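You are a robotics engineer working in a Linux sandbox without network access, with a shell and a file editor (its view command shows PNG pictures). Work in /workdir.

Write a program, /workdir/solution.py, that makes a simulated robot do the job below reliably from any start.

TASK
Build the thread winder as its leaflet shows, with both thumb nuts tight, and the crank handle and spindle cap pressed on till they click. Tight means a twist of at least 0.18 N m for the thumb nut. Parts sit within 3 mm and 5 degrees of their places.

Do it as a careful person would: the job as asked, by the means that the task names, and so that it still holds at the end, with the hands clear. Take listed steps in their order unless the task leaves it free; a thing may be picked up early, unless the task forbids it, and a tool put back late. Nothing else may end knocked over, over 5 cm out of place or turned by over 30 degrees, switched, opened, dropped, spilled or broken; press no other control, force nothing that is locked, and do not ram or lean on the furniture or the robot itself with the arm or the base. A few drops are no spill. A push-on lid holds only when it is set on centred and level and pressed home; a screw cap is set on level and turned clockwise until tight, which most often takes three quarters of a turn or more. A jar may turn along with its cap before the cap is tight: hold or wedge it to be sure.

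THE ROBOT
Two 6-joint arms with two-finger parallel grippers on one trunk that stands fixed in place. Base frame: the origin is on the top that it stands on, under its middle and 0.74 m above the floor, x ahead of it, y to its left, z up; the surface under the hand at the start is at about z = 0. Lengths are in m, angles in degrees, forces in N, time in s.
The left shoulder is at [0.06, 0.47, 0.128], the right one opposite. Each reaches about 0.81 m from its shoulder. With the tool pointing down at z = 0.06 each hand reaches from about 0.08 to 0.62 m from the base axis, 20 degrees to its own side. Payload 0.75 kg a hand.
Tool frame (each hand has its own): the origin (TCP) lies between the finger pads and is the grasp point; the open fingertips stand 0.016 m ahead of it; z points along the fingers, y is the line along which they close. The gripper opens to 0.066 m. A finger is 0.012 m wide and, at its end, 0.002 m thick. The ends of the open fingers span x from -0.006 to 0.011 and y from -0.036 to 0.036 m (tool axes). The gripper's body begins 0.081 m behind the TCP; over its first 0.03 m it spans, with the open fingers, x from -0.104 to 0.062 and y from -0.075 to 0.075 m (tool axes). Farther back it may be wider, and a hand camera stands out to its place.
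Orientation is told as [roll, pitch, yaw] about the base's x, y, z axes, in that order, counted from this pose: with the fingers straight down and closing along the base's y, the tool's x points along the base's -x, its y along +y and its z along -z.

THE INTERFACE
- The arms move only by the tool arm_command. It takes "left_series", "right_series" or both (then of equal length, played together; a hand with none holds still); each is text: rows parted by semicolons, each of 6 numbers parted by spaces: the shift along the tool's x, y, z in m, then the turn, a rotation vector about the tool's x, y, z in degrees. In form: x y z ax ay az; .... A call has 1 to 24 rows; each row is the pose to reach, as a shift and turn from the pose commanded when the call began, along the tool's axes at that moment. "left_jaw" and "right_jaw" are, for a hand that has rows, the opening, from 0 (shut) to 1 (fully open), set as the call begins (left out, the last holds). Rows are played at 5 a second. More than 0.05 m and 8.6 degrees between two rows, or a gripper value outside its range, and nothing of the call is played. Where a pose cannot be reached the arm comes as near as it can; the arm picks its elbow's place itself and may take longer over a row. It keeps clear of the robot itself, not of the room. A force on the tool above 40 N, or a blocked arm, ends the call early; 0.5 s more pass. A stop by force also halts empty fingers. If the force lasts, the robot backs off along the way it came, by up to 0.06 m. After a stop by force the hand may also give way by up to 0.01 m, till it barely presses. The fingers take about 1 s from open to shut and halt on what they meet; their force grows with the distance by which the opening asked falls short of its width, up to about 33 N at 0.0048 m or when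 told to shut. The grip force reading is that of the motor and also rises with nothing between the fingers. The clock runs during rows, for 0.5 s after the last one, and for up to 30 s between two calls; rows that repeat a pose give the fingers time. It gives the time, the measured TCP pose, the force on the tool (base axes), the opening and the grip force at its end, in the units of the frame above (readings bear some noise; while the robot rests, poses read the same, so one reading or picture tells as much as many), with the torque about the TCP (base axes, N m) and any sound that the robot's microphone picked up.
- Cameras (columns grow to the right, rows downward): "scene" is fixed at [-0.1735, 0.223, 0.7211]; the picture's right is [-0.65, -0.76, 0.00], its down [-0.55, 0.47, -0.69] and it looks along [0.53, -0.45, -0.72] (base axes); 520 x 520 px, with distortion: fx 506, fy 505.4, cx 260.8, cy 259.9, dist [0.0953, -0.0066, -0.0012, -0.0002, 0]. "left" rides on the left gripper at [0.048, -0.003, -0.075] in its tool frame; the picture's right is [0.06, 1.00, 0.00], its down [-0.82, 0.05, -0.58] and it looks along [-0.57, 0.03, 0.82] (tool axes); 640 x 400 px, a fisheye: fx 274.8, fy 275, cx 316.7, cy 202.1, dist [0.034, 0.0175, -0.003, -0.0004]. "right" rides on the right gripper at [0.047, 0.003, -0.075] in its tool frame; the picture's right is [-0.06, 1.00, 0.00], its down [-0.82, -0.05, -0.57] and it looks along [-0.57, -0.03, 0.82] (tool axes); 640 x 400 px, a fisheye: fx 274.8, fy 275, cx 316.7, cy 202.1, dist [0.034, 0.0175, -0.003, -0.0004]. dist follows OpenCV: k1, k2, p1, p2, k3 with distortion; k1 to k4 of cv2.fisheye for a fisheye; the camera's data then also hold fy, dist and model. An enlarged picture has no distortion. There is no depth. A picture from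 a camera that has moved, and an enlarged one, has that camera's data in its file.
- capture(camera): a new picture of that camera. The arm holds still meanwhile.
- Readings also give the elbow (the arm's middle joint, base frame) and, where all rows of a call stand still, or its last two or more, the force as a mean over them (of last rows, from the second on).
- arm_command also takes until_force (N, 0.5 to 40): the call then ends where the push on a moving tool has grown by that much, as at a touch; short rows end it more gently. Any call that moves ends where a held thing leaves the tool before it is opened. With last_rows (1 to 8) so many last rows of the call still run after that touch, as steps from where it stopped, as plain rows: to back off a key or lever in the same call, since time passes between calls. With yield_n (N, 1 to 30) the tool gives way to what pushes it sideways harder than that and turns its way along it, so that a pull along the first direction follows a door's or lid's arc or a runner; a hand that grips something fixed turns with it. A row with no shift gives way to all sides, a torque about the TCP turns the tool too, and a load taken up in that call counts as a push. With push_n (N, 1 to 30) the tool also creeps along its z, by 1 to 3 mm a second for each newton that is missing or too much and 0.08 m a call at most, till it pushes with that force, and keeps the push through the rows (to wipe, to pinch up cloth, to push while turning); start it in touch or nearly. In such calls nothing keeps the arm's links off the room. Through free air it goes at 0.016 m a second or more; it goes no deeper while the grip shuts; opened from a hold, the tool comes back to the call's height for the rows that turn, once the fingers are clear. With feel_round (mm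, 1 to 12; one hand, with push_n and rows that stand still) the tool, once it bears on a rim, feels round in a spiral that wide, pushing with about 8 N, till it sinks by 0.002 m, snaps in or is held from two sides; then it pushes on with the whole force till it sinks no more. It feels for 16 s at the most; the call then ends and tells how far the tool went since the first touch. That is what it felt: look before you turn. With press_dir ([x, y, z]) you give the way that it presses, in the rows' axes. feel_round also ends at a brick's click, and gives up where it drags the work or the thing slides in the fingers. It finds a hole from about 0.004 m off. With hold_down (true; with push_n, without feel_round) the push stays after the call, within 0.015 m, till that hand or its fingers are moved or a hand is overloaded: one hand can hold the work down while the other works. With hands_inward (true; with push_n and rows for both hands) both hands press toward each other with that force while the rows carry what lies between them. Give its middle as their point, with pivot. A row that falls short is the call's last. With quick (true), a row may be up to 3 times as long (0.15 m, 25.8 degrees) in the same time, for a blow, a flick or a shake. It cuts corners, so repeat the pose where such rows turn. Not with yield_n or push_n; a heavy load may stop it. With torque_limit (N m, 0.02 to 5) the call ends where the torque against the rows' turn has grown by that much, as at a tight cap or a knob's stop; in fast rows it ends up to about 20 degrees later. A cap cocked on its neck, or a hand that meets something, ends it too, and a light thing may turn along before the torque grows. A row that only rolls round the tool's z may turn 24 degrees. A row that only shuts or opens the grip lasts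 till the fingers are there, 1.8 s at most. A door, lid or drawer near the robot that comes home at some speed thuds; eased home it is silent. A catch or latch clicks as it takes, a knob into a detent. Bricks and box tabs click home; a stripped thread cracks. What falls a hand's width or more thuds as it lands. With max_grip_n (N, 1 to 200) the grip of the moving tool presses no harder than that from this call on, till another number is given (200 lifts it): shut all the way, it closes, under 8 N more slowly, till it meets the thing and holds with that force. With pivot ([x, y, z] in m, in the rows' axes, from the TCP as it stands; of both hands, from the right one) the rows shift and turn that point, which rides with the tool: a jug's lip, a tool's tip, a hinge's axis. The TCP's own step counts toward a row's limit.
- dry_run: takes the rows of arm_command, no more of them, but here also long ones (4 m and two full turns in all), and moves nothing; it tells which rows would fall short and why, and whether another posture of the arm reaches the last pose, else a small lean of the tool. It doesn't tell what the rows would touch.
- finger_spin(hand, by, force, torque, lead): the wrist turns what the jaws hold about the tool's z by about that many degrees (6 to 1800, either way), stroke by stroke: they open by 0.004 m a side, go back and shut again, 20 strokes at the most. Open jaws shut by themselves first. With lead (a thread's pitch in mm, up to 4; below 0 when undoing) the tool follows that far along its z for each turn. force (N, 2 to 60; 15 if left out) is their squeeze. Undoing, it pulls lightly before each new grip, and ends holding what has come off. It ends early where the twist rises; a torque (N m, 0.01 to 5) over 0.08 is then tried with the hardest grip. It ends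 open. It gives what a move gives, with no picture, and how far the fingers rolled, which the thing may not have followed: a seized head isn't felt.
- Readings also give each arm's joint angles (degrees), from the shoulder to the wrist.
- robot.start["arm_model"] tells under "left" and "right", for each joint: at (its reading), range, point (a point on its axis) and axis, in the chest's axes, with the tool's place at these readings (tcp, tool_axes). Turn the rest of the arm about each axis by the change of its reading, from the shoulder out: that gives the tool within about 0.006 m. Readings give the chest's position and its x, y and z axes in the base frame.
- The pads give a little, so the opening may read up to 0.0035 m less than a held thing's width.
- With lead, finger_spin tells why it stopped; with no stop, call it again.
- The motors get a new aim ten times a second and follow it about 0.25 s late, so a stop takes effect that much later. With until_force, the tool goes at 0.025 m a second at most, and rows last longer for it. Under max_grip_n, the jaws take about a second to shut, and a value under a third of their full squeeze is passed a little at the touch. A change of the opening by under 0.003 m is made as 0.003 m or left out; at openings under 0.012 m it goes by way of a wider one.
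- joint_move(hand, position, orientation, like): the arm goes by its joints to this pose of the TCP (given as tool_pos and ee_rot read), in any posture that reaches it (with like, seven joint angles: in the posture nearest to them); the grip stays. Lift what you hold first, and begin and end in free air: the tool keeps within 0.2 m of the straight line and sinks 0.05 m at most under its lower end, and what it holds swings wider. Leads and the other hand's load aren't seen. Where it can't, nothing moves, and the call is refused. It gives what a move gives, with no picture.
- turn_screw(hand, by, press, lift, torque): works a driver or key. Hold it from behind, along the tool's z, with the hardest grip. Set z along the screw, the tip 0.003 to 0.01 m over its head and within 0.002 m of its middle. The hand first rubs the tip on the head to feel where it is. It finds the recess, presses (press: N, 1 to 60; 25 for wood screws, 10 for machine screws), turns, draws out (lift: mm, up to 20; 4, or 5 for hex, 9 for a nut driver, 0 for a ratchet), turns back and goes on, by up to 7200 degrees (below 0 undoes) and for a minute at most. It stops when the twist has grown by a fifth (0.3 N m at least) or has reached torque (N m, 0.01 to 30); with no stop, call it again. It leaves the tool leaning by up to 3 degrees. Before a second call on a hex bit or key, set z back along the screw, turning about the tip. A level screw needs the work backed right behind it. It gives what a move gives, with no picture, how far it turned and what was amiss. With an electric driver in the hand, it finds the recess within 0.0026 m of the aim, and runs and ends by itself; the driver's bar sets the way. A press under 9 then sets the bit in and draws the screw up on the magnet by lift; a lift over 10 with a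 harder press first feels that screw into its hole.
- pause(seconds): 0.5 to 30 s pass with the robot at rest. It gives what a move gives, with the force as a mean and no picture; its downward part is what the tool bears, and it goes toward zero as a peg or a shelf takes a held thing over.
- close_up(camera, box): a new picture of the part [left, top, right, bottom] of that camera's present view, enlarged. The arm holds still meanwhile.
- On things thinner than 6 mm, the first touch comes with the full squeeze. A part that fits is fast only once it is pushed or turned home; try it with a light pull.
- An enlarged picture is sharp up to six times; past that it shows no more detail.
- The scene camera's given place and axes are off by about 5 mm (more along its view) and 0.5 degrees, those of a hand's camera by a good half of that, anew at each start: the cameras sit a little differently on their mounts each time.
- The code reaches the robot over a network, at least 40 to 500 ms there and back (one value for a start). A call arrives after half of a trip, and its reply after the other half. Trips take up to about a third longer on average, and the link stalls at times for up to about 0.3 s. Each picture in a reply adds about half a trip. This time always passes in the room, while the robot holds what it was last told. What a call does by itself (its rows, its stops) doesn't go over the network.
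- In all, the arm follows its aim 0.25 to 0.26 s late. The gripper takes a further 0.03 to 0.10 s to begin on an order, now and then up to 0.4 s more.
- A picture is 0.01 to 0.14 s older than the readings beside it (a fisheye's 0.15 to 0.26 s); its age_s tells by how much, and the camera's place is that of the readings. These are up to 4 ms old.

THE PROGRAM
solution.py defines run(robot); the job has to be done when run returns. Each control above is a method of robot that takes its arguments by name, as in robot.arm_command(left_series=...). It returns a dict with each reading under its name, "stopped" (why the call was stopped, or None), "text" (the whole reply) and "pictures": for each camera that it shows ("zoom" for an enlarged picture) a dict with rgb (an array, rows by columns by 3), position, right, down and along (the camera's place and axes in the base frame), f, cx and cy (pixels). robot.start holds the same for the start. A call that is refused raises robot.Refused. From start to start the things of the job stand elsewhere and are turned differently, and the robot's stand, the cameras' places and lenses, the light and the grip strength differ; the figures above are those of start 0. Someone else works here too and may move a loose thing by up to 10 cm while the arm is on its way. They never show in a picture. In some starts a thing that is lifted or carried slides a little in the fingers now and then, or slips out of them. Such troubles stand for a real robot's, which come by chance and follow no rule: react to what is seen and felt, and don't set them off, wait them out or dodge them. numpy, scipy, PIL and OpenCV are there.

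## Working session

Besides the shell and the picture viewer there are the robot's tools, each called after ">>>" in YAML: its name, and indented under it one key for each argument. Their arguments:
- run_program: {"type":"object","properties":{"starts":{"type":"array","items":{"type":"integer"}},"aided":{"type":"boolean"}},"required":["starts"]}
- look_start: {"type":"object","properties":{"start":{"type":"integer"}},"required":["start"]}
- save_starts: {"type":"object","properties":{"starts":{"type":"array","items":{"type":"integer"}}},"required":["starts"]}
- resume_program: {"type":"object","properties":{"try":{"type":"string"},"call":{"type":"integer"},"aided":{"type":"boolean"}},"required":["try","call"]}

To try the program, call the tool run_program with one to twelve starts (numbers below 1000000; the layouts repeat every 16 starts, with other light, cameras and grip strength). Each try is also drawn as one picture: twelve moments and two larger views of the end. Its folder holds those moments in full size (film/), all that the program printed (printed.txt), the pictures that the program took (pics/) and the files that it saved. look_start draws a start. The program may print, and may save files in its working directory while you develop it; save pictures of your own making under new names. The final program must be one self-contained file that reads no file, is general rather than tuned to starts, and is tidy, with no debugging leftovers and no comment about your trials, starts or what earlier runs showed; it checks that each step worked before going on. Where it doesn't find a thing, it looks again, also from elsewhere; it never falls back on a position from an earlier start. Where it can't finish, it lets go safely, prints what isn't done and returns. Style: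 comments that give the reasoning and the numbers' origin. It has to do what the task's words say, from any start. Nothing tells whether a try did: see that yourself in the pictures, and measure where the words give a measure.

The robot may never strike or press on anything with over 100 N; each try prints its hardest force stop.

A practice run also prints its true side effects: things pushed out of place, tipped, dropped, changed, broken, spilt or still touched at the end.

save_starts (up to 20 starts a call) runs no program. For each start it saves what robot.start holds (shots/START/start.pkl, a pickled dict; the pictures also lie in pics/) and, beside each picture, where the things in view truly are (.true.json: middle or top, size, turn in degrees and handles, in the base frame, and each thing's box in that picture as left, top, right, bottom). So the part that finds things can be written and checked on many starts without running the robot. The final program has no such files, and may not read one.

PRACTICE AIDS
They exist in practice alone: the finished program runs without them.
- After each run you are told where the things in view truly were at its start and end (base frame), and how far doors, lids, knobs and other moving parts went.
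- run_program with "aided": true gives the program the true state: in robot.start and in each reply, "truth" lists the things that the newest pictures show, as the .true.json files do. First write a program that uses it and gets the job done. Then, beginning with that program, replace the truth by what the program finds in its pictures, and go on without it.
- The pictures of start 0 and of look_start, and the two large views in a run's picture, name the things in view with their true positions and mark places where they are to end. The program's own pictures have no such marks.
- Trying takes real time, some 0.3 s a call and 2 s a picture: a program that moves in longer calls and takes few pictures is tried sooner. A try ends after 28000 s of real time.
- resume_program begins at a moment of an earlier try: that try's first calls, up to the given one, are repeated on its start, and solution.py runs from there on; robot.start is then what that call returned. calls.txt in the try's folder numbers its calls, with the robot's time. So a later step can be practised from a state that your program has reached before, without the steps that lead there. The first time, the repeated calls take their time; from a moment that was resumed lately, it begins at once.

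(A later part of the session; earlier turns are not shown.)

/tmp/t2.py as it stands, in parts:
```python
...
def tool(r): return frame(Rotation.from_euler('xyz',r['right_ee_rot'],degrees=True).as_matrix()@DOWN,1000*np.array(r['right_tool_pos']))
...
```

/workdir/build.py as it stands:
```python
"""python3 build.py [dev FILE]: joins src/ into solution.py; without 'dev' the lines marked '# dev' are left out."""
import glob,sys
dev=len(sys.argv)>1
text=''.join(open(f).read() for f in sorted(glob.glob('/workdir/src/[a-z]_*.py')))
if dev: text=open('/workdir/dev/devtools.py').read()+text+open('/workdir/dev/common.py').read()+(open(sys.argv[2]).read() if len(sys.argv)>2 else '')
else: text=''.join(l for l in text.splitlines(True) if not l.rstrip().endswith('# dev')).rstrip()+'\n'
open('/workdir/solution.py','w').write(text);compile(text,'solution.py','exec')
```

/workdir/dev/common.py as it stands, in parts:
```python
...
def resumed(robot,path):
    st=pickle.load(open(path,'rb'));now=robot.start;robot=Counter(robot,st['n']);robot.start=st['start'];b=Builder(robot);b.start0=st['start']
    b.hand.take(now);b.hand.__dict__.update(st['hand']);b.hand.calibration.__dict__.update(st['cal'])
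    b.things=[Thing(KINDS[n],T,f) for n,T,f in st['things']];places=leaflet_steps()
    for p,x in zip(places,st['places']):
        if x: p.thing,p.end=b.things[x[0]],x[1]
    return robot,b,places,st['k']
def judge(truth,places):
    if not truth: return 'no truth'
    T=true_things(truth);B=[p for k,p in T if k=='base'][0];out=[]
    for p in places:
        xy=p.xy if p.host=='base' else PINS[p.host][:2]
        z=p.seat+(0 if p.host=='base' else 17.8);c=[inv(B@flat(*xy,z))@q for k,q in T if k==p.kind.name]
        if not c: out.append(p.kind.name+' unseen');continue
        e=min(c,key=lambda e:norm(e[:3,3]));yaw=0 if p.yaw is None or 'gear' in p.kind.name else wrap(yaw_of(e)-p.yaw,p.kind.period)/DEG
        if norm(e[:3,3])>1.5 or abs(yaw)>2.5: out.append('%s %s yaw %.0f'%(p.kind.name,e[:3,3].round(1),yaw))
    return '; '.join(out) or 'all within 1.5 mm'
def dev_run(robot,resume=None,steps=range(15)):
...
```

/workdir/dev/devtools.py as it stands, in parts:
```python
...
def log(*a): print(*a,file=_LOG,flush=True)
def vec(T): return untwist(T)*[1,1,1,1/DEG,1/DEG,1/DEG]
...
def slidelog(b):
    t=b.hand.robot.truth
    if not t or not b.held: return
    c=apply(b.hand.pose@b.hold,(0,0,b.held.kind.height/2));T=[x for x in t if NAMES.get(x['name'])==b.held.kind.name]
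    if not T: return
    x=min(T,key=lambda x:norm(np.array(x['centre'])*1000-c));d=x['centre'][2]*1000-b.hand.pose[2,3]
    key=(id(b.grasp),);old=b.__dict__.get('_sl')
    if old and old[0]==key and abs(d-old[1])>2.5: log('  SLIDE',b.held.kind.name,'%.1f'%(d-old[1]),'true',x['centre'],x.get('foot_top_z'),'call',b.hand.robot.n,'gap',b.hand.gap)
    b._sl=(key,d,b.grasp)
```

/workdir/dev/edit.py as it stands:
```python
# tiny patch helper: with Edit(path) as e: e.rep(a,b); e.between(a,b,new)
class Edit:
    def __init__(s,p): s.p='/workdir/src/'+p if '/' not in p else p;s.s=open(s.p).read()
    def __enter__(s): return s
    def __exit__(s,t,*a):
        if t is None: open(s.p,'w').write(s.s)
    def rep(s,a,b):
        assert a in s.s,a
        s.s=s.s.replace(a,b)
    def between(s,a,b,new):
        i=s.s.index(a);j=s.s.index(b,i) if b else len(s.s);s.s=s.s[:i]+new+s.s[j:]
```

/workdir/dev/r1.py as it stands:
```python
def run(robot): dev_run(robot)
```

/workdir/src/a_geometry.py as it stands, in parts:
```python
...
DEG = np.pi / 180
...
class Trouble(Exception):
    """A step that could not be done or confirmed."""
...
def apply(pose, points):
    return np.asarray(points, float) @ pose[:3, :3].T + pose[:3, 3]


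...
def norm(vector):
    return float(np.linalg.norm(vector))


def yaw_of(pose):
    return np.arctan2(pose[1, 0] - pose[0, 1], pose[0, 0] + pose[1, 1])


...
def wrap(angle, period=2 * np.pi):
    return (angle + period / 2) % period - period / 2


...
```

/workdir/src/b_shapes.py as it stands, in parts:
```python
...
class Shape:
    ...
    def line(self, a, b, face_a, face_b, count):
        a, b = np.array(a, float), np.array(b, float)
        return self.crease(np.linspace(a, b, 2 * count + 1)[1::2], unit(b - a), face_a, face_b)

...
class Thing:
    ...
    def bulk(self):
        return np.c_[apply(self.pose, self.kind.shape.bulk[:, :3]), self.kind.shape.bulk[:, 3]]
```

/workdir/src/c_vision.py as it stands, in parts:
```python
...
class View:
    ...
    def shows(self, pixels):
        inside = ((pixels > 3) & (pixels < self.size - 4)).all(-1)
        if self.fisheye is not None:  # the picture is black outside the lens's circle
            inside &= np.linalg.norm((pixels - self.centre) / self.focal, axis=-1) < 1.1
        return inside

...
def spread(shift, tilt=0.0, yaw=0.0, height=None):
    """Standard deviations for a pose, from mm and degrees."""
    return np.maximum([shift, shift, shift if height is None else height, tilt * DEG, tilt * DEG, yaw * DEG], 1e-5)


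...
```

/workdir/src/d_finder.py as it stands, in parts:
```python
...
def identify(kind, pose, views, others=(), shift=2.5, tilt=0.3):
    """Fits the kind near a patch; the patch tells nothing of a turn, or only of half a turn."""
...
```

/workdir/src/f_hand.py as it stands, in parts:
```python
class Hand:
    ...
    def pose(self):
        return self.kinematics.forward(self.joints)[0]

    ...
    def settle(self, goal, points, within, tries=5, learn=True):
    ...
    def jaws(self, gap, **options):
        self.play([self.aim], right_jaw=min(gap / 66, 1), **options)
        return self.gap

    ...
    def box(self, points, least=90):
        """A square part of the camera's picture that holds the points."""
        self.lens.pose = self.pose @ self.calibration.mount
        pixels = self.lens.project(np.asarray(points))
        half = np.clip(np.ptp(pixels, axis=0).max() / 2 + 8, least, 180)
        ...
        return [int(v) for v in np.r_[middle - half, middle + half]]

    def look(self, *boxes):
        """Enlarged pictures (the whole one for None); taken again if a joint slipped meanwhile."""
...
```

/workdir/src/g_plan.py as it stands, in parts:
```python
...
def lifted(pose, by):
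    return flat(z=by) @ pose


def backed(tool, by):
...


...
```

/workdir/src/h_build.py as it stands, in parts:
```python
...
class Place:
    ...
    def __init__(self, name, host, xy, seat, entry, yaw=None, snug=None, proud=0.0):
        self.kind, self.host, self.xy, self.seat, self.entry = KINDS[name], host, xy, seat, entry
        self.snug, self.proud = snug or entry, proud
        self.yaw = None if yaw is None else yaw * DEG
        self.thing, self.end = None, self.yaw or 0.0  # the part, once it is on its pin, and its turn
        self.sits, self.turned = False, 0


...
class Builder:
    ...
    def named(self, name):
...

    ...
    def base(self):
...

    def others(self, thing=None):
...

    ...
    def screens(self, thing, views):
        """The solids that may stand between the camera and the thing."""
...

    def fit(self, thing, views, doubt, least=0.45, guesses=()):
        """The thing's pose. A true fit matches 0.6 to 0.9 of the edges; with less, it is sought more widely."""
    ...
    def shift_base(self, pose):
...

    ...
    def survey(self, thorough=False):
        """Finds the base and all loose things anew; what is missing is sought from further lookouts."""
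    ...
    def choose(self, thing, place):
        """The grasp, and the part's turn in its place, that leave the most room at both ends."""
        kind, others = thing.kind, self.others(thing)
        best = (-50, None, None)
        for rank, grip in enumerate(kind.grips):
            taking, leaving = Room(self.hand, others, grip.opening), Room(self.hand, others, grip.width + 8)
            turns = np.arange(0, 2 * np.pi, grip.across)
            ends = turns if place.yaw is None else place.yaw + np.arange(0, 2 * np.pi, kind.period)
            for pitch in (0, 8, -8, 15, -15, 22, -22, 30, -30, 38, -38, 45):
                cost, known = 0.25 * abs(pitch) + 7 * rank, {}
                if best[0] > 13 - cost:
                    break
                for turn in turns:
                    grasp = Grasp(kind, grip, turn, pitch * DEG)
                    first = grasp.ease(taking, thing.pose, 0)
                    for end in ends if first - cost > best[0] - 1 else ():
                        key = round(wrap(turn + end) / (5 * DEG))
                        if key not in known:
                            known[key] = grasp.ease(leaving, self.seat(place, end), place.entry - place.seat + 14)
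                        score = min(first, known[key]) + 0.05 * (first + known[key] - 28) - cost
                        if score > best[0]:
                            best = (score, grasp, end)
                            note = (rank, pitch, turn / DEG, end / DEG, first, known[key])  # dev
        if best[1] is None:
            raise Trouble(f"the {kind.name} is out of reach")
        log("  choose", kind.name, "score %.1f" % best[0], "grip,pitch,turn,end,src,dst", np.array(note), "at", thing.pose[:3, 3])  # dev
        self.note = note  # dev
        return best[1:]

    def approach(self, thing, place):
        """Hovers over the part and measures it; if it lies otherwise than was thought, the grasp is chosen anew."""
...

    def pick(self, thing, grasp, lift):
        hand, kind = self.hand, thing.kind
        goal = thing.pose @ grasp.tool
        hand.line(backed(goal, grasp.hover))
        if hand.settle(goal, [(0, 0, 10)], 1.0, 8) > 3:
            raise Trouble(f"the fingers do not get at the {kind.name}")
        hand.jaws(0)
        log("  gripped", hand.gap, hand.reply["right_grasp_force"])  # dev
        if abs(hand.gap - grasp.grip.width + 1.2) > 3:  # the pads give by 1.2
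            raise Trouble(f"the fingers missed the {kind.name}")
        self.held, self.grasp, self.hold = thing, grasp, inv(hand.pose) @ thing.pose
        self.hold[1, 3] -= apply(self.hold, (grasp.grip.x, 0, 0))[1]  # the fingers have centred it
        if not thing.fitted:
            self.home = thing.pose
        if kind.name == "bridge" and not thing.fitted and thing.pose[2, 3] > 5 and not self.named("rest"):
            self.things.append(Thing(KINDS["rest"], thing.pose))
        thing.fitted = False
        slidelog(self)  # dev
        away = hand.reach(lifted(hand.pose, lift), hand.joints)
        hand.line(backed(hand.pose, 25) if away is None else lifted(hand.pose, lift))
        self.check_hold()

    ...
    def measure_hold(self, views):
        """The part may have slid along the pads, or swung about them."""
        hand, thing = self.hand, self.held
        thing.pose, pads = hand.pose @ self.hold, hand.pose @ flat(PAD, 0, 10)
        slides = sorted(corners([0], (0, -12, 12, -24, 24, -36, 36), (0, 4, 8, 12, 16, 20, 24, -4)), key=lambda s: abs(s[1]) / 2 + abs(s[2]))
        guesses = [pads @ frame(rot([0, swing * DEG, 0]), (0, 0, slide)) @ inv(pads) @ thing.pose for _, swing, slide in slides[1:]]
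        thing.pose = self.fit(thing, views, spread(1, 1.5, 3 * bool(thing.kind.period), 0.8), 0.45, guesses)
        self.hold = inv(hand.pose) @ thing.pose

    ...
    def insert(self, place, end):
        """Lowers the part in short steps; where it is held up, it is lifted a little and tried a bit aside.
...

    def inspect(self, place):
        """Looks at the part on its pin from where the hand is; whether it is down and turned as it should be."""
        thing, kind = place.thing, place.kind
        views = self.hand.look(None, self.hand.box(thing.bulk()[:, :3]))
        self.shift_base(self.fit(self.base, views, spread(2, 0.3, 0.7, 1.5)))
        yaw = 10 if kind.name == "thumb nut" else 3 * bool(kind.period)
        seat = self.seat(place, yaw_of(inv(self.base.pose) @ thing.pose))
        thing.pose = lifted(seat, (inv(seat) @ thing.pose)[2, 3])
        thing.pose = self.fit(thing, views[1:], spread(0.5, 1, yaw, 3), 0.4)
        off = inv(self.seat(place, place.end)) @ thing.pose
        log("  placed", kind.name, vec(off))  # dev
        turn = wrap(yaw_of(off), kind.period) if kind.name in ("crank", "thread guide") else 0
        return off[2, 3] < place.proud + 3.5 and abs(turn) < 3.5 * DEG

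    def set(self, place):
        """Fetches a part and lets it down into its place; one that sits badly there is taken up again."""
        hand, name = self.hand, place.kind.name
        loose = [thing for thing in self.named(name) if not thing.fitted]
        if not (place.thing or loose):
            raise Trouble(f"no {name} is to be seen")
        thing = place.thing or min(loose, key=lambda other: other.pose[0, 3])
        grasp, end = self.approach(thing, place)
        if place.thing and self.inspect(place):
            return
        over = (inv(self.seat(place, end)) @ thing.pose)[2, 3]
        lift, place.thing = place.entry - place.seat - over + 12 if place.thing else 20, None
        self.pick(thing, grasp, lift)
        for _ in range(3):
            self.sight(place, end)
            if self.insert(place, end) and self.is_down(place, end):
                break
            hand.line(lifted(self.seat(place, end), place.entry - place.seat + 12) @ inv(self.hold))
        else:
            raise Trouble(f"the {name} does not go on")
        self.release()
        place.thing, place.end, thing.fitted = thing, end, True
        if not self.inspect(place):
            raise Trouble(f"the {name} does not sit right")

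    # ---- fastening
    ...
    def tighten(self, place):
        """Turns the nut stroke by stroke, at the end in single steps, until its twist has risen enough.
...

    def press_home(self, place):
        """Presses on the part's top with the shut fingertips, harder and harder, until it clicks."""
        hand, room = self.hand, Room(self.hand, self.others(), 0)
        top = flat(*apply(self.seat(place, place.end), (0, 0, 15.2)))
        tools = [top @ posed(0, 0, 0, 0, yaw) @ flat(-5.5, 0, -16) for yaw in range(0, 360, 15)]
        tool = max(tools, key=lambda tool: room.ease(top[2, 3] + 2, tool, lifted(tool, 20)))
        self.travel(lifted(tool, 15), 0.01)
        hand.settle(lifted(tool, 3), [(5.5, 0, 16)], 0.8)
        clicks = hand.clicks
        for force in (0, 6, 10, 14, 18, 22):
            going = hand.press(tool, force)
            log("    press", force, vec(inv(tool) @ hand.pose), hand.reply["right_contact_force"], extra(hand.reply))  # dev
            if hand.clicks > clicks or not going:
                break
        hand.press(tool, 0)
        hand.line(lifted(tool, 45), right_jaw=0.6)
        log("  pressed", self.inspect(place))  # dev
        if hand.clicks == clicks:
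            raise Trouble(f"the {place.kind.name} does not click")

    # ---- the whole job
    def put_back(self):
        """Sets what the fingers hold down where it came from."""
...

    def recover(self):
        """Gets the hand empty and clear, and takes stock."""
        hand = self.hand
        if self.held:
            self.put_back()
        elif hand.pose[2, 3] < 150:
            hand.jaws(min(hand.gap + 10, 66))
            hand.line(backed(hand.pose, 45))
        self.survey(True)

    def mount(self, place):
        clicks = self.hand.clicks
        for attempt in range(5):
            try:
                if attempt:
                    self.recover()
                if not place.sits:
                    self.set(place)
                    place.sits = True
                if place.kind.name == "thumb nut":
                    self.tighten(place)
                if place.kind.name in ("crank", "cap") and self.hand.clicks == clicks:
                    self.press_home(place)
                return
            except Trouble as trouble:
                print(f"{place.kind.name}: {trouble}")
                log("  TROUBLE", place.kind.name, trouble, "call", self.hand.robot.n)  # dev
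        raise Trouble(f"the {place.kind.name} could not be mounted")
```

```bash
cd /workdir; for s in 72 75; do echo == $s; awk '/=== step 8 /,/=== step 11 /' runs/043_start$s/log.txt | grep -E "step|heard|TRUE|down|placed|press|SLIDE" | sed 's/  */ /g' | cut -c1-170; done
```

```text
== 72
=== step 8 core call 698 t 1226.6 cpu 60
 TRUE MOVE core [ 260. -213. 159.] -> [ 245. -234. 158.] call 713
 down 71.5 [ 0.15 0.5 70.91 0. -0.04 -0. ]
 down 67.0 [-1.05 -0.16 66.52 -0.05 0.14 0.08]
 down 62.5 [-1.66 -0.26 61.61 -0.04 0.05 0.05]
 TRUE MOVE green gear [ 246. -231. 71.] -> [ 244. -234. 68.] call 723
 down 58.0 [-2.16 -1.57 57.12 0. 0.26 -0.07]
 down 53.5 [-1.68 -0.06 53.97 -0.24 -0.01 0.31]
 down 49.0 [-0.77 0.93 47.8 0.13 0.09 -0.13]
 down 44.5 [-1.39 -0.9 42.16 -0.19 0.1 0.04]
 down 40.0 [-1.8 -0.19 37.86 -0.1 0.13 0.02]
 down 35.5 [-1.54 -0.38 33.85 -0.11 0.13 -0. ]
 down 31.0 [-1.28 -0.58 29.74 -0.12 0.12 -0.03]
 down 26.5 [-1.07 -0.44 24.82 -0.1 0.02 0.04]
 down 22.0 [-0.81 -0.28 20.12 -0.04 0.14 0.02]
 down 17.5 [-1.16 -0.3 16.01 -0.05 0.14 -0. ]
 down 13.0 [-1.03 -0.16 11.8 -0.06 0.14 -0.02]
 down 8.5 [-0.48 -0.27 7.68 -0.04 0.03 0.15]
 down 4.0 [-0.93 -0.21 2.97 -0.06 0.04 -0.17]
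 down -0.5 [ 0. 0.45 1.06 0.08 -0.13 -0.19]
 down -2.0 [ 0.75 0.43 1.04 0.14 -0.33 -0.2 ]
 down [ 0.3 0.19 1.05 -0.2 0.42 -0.2 ]
 placed core [ 0.41 0.74 1.24 -0.2 0.23 -0.2 ]
=== step 9 crank call 744 t 1288.8 cpu 64
 down 9.5 [ 1.03 -1.13 9.18 0.08 0.05 -0.17]
 down 5.0 [ 0.31 0.5 4.13 -0.01 -0.16 -0.27]
 down 0.5 [ 0.69 -0.4 0.6 0.09 -0.17 -0.31]
 down 0.0 [ 0.14 0.7 0.2 0.19 -0.17 -0.24]
 down [ 0.2 0.56 0.23 0.17 -0.09 -0.21]
 placed crank [ 0.46 -0.6 1.66 0.94 -2.5 -0.35]
 press 0 [-0.32 1.09 -2.27 -0.18 -0.21 0.05] [-0.5, -2.0, 1.2] []
 press 6 [-0.12 0.83 -0.27 -0.18 -0.21 0.06] [-1.6, -3.3, 10.5] []
 play 4 t 1346.9 F [-1.0, -3.5, 17.4] gap 0.0 off [-0.01 -1.72 -1.25 0.19 -0.13 0.07] heard: snap
 press 10 [-0.59 0.64 0.74 -0.18 -0.01 0.15] [-1.0, -3.5, 17.4] ['heard: snap']
 placed crank [ 0.14 -0.55 -1.14 0.7 0.19 1.86]
 pressed True
=== step 10 cap call 786 t 1352.4 cpu 68
 down 8.0 [-0.5 -0.29 8.43 0.04 -0.13 -0.05]
 down 3.5 [-1.89 -1.48 3.26 -0.17 0.21 -0.07]
 down 0.0 [ 0.05 -0.47 1.9 0.13 -0.32 -0.09]
 down [ 0.17 -0.44 2.01 0.07 -0.3 -0.09]
 play 1 t 1386.0 F [-0.4, -1.1, 0.7] gap 31.9 off [-0.04 -0.38 0.01 -0.06 0.04 0.07] heard: snap
 placed cap [ 0.58 -0.15 2.1 0.07 -0.13 -0.09]
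=== step 11 tension disc call 812 t 1389.4 cpu 73
== 75
=== step 8 core call 692 t 1236.2 cpu 79
 TRUE MOVE core [ 240. -243. 159.] -> [ 223. -268. 159.] call 705
 down 71.5 [ 0.19 0.41 70.13 -0.05 0.18 0.08]
 down 67.0 [ 0.12 0.47 66.52 -0.04 0.08 0.13]
 down 62.5 [-0. -0.42 61.45 -0.12 0.18 0.09]
 down 58.0 [-0.5 0.41 56.99 0.09 0.08 0.05]
 down 53.5 [ 0.26 -0.1 52.62 -0.09 -0.03 0.12]
 down 49.0 [-0.31 -0.4 47.99 0.12 0.26 -0.24]
 down 44.5 [-0.24 -0.08 44.06 0.15 -0.03 -0.08]
 down 40.0 [ 0.27 -0.29 39.55 -0.24 0.26 0.27]
 down 35.5 [-0.28 -0.73 34.69 -0.01 -0.05 -0.15]
 down 31.0 [-0.37 -0.74 30.12 -0.1 0.35 -0.02]
 down 26.5 [ 0.19 0.21 26.54 0.13 -0.05 -0.05]
 down 22.0 [-1.01 -0.02 21.02 -0.15 0.32 -0.1 ]
 down 17.5 [-0.24 -0.24 17.05 0.08 0.15 0.06]
 down 13.0 [-0.06 -0.52 12.36 0.01 0.04 0.13]
 down 8.5 [-0.76 -0.46 7.57 -0.07 0.13 0.08]
 down 4.0 [ 0.28 -0.5 3.57 -0.14 0.01 -0.16]
 down -0.5 [ 0.66 -0.4 1.55 -0.12 -0.19 -0.02]
 down -2.0 [ 0.91 -0.28 1.44 -0.12 -0.28 0.08]
 down [ 0.85 -0.33 1.4 -0.09 -0.05 0.08]
 placed core [ 0.33 -0.36 1.82 0.03 -0.18 0.08]
=== step 9 crank call 736 t 1297.0 cpu 84
 down 9.5 [-0.1 -0.61 9.32 -0.12 -0.03 -0.06]
 down 5.0 [ 1.02 -0.64 2.14 -0.23 -0.46 0.01]
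 down 0.5 [-0.28 -0.2 1.06 -0.02 -0.08 -0.06]
 down 0.0 [-0.54 -0.05 0.78 -0.05 0.01 -0.06]
 down [-0.11 0.06 1.62 -0.38 -0.98 0.24]
 placed crank [-0.38 0.17 1.8 -0.59 -3.2 0.34]
 press 0 [-0.54 0.44 -2.72 -0.38 -0.3 0.04] [-1.0, -0.3, 1.6] []
 press 6 [-0.51 -0.07 -0.82 -0.09 -0.1 0.03] [0.5, 2.1, 13.6] []
 play 4 t 1340.5 F [1.9, 2.3, 18.5] gap 0.0 off [-0.06 -1.68 -1.21 -0. -0.03 -0.04] heard: snap
 press 10 [-0.38 -0.14 0.28 0.01 0.01 0.02] [1.9, 2.3, 18.5] ['heard: snap']
 placed crank [-0.71 0.08 0.22 -0.13 -0.4 0.27]
 pressed True
=== step 10 cap call 771 t 1346.3 cpu 88
 TRUE MOVE cap [ 248. -234. 134.] -> [ 224. -268. 135.] call 788
 down 8.0 [ 0.71 -0.6 7.57 0.18 0.17 0.27]
 down 3.5 [ 0.45 -0.97 3.57 -0.24 -0.2 -0.15]
 play 3 t 1381.7 F [0.1, 2.8, 5.1] gap 20.9 off [ 0.02 0.19 -0.31 -0. 0.14 -0.16] heard: snap
 down 0.0 [ 0.97 -0.63 0.66 0.01 0.02 0.17]
 down [ 0.81 -0.45 0.87 0.21 0.54 0.17]
 placed cap [-1.81 -0.29 0.74 0.34 -0.92 0.18]
=== step 11 tension disc call 800 t 1387.7 cpu 93
```

```bash
cd /workdir; for d in runs/03[5-9]_* runs/04*; do n=$(grep -c "gripped" $d/log.txt); s=$(grep -E "SLIDE|slipped" $d/log.txt | sed 's/  */ /g' | cut -c1-110 | tr '\n' '|'); echo "${d#runs/} picks $n $s"; done
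```

```text
035_start32 picks 0 
035_start33 picks 0 
035_start34 picks 0 
035_start35 picks 0 
035_start36 picks 0 
035_start37 picks 0 
035_start38 picks 0 
035_start39 picks 0 
036_start40 picks 0 
036_start41 picks 0 
036_start42 picks 0 
036_start43 picks 0 
036_start44 picks 0 
036_start45 picks 0 
036_start46 picks 0 
036_start47 picks 0 
037_start48 picks 0 
037_start49 picks 0 
037_start50 picks 0 
037_start51 picks 0 
037_start52 picks 0 
037_start53 picks 0 
037_start54 picks 0 
037_start55 picks 0 
038_start56 picks 0 
038_start57 picks 0 
038_start58 picks 0 
038_start59 picks 0 
038_start60 picks 0 
038_start61 picks 0 
038_start62 picks 0 
038_start63 picks 0 
039_start64 picks 0 
039_start65 picks 0 
040_start64 picks 16 
040_start65 picks 16 
041_start64 picks 0 
042_start66 picks 15 
042_start67 picks 15 
042_start68 picks 17 
042_start69 picks 16  TROUBLE thumb nut the thumb nut slipped out of the fingers call 275|
043_start70 picks 15  SLIDE green gear -15.5 true [0.435, 0.038, 0.056] [0.006, 0.105] call 80 gap 10.9|
043_start71 picks 15 
043_start72 picks 15 
043_start73 picks 15 
043_start74 picks 15  SLIDE green gear -3.0 true [0.271, -0.236, 0.095] [0.045, 0.145] call 81 gap 10.6| SLIDE spool -3.1 true [0.34, -0.326, 0.122] [0.076, 0.169] call 894 gap 35.7|
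043_start75 picks 15 
043_start76 picks 15 
043_start77 picks 16 
```

```bash
cd /workdir; cat > /tmp/p.py <<'EOF'
import sys;sys.path.insert(0,'dev')
from edit import Edit
with Edit('h_build.py') as e:
    e.rep('''        self.sits, self.turned = False, 0
''','''        self.sits, self.clicked, self.turned = False, False, 0
''')
    e.rep('''            ends = turns if place.yaw is None else place.yaw + np.arange(0, 2 * np.pi, kind.period)
''','''            ends = turns if place.yaw is None else place.yaw + np.arange(0, 2 * np.pi, kind.period)
            if place.thing:  # on its pin it is turned no farther than it has to be
                now = yaw_of(inv(self.base.pose) @ thing.pose)
                ends = [min(ends, key=lambda end: abs(wrap(end - now)))]
''')
    e.between('''    def pick(self, thing, grasp, lift):''','''        if not thing.fitted:
            self.home''','''    def close_on(self, thing, grasp):
        """Shuts the fingers on the part and gives its pose in the tool."""
        hand, goal = self.hand, thing.pose @ grasp.tool
        hand.line(backed(goal, grasp.hover))
        if hand.settle(goal, [(0, 0, 10)], 1.0, 8) > 3:
            raise Trouble(f"the fingers do not get at the {thing.kind.name}")
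        hand.jaws(0)
        log("  gripped", hand.gap, hand.reply["right_grasp_force"])  # dev
        if abs(hand.gap - grasp.grip.width + 1.2) > 3:  # the pads give by 1.2
            raise Trouble(f"the fingers missed the {thing.kind.name}")
        hold = inv(hand.pose) @ thing.pose
        hold[1, 3] -= apply(hold, (grasp.grip.x, 0, 0))[1]  # the fingers have centred it
        return hold

    def let_go(self, grasp):
        self.hand.jaws(grasp.grip.width + 10)
        self.hand.line(backed(self.hand.pose, grasp.hover))

    def pick(self, thing, grasp, lift):
        hand, kind = self.hand, thing.kind
        self.hold = self.close_on(thing, grasp)
        self.held, self.grasp = thing, grasp
''')
    e.rep('''        hand, thing = self.hand, self.held
        thing.pose, self.held = hand.pose @ self.hold, None
        hand.jaws(self.grasp.grip.width + 10)
        hand.line(backed(hand.pose, self.grasp.hover))
''','''        self.held.pose, self.held = self.hand.pose @ self.hold, None
        self.let_go(self.grasp)
''')
    e.between('''    def inspect(self, place):''','''    def set(self, place):''','''    def inspect(self, place):
        """Measures the part on its pin from where the hand is; gives how far it is over its seat."""
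        thing, kind = place.thing, place.kind
        views = self.hand.look(None, self.hand.box(thing.bulk()[:, :3]))
        self.shift_base(self.fit(self.base, views, spread(2, 0.3, 0.7, 1.5)))
        yaw = 10 if kind.name == "thumb nut" else 3 * bool(kind.period)
        seat = self.seat(place, yaw_of(inv(self.base.pose) @ thing.pose))
        thing.pose = lifted(seat, (inv(seat) @ thing.pose)[2, 3])
        if kind.name == "thread guide":
            thing.pose = identify(kind, thing.pose, views[1:], self.screens(thing, views), 1, 1).pose
        thing.pose = self.fit(thing, views[1:], spread(0.5, 1, yaw, 3), 0.4)
        log("  placed", kind.name, vec(inv(self.seat(place, place.end)) @ thing.pose))  # dev
        return (inv(seat) @ thing.pose)[2, 3]

''')
    e.rep('''        if place.thing and self.inspect(place):
            return
''','''        if place.thing and self.inspect(place) < place.proud + 3.5:
            return
''')
    e.rep('''        if not self.inspect(place):
            raise Trouble(f"the {name} does not sit right")
''','''        if self.inspect(place) > place.proud + 3.5:
            raise Trouble(f"the {name} does not sit right")

    def align(self, place):
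        """Turns the part on its pin until it points within 2.5 degrees of the way that the leaflet shows."""
        hand, thing = self.hand, place.thing
        for _ in range(4):
            if abs(wrap(yaw_of(inv(self.seat(place, place.yaw)) @ thing.pose), thing.kind.period)) < 2.5 * DEG:
                return
            grasp, end = self.approach(thing, place)
            self.inspect(place)
            hold = self.close_on(thing, grasp)
            hand.settle(self.seat(place, end) @ inv(hold), [(0, 0, 10)], 0.7, 2, False)
            self.let_go(grasp)
            thing.pose = self.seat(place, end)
            self.inspect(place)
        raise Trouble(f"the {thing.kind.name} does not point the right way")
''')
    e.rep('''        """Presses on the part's top with the shut fingertips, harder and harder, until it clicks."""
''','''        """Presses on the part's top with the shut fingertips, harder and harder, until it clicks.

        The cap takes about 5 N and may have clicked while it was set on; the crank takes 10 to 12 N.
        """
''')
    e.rep('''    def press_home(self, place):''','''    def press_home(self, place, clicks):''')
    e.rep('''        clicks = hand.clicks
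        for force in''','''        for force in''')
    e.rep('''            if hand.clicks > clicks or not going:
''','''            if force and hand.clicks > clicks or not going:
''')
    e.rep('''        log("  pressed", self.inspect(place))  # dev
        if hand.clicks == clicks:
            raise Trouble(f"the {place.kind.name} does not click")
''','''        if hand.clicks == clicks:
            raise Trouble(f"the {place.kind.name} does not click")
''')
    e.between('''    def recover(self):''','''            except Trouble as trouble:
                print(f"{place.kind.name}: {trouble}")''','''    def recover(self, place):
        """Gets the hand empty and clear, and takes stock; a part that is not on the table is sought on its pin."""
        hand, kind = self.hand, place.kind
        if self.held:
            self.put_back()
        elif hand.pose[2, 3] < 150:
            hand.jaws(min(hand.gap + 10, 66))
            hand.line(backed(hand.pose, 45))
        if place.sits:
            return self.survey()
        stuck, place.thing = place.thing, None
        self.things = self.others(stuck)
        self.survey(True)
        if len(self.named(kind.name)) < kind.count:
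            place.thing = stuck or Thing(kind, lifted(self.seat(place, place.end), place.proud), True)
            self.things.append(place.thing)

    def mount(self, place):
        name, clicks = place.kind.name, self.hand.clicks
        for attempt in range(5):
            try:
                if attempt:
                    self.recover(place)
                if not place.sits:
                    self.set(place)
                    place.sits = True
                if name == "thumb nut":
                    self.tighten(place)
                if name in ("crank", "cap") and not place.clicked:
                    self.press_home(place, clicks)
                    place.clicked = True
                    self.inspect(place)
                if name in ("crank", "thread guide"):
                    self.align(place)
                return
''')
    e.rep('''                print(f"{place.kind.name}: {trouble}")
                log("  TROUBLE", place.kind.name, trouble, "call", self.hand.robot.n)  # dev
        raise Trouble(f"the {place.kind.name} could not be mounted")
''','''                print(f"{name}: {trouble}")
                log("  TROUBLE", place.kind.name, trouble, "call", self.hand.robot.n)  # dev
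        raise Trouble(f"the {name} could not be mounted")
''')
with Edit('/workdir/dev/common.py') as e:
    e.rep("if x: p.thing,p.end=b.things[x[0]],x[1]","if x: p.thing,p.end,p.sits=b.things[x[0]],x[1],True")
    e.rep("if norm(e[:3,3])>1.5 or abs(yaw)>2.5:","if norm(e[:3,3])>2.6 or abs(e[2,3])>1.5 or abs(yaw)>2.5:")
    e.rep("all within 1.5 mm","all in place")
with Edit('/workdir/dev/devtools.py') as e:
    e.rep("'true',x['centre'],x.get('foot_top_z'),'call'","'true',x['centre'],x.get('foot_top_z'),'in',sys._getframe(2).f_code.co_name,'call'")
EOF
python3 /tmp/p.py; python3 build.py dev dev/r1.py; sed -n '/def pick/,/setting it/p' src/h_build.py
```

```text
    def pick(self, thing, grasp, lift):
        hand, kind = self.hand, thing.kind
        self.hold = self.close_on(thing, grasp)
        self.held, self.grasp = thing, grasp
        if not thing.fitted:
            self.home = thing.pose
        if kind.name == "bridge" and not thing.fitted and thing.pose[2, 3] > 5 and not self.named("rest"):
            self.things.append(Thing(KINDS["rest"], thing.pose))
        thing.fitted = False
        slidelog(self)  # dev
        away = hand.reach(lifted(hand.pose, lift), hand.joints)
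        hand.line(backed(hand.pose, 25) if away is None else lifted(hand.pose, lift))
        self.check_hold()

    # ---- setting it in its place
```

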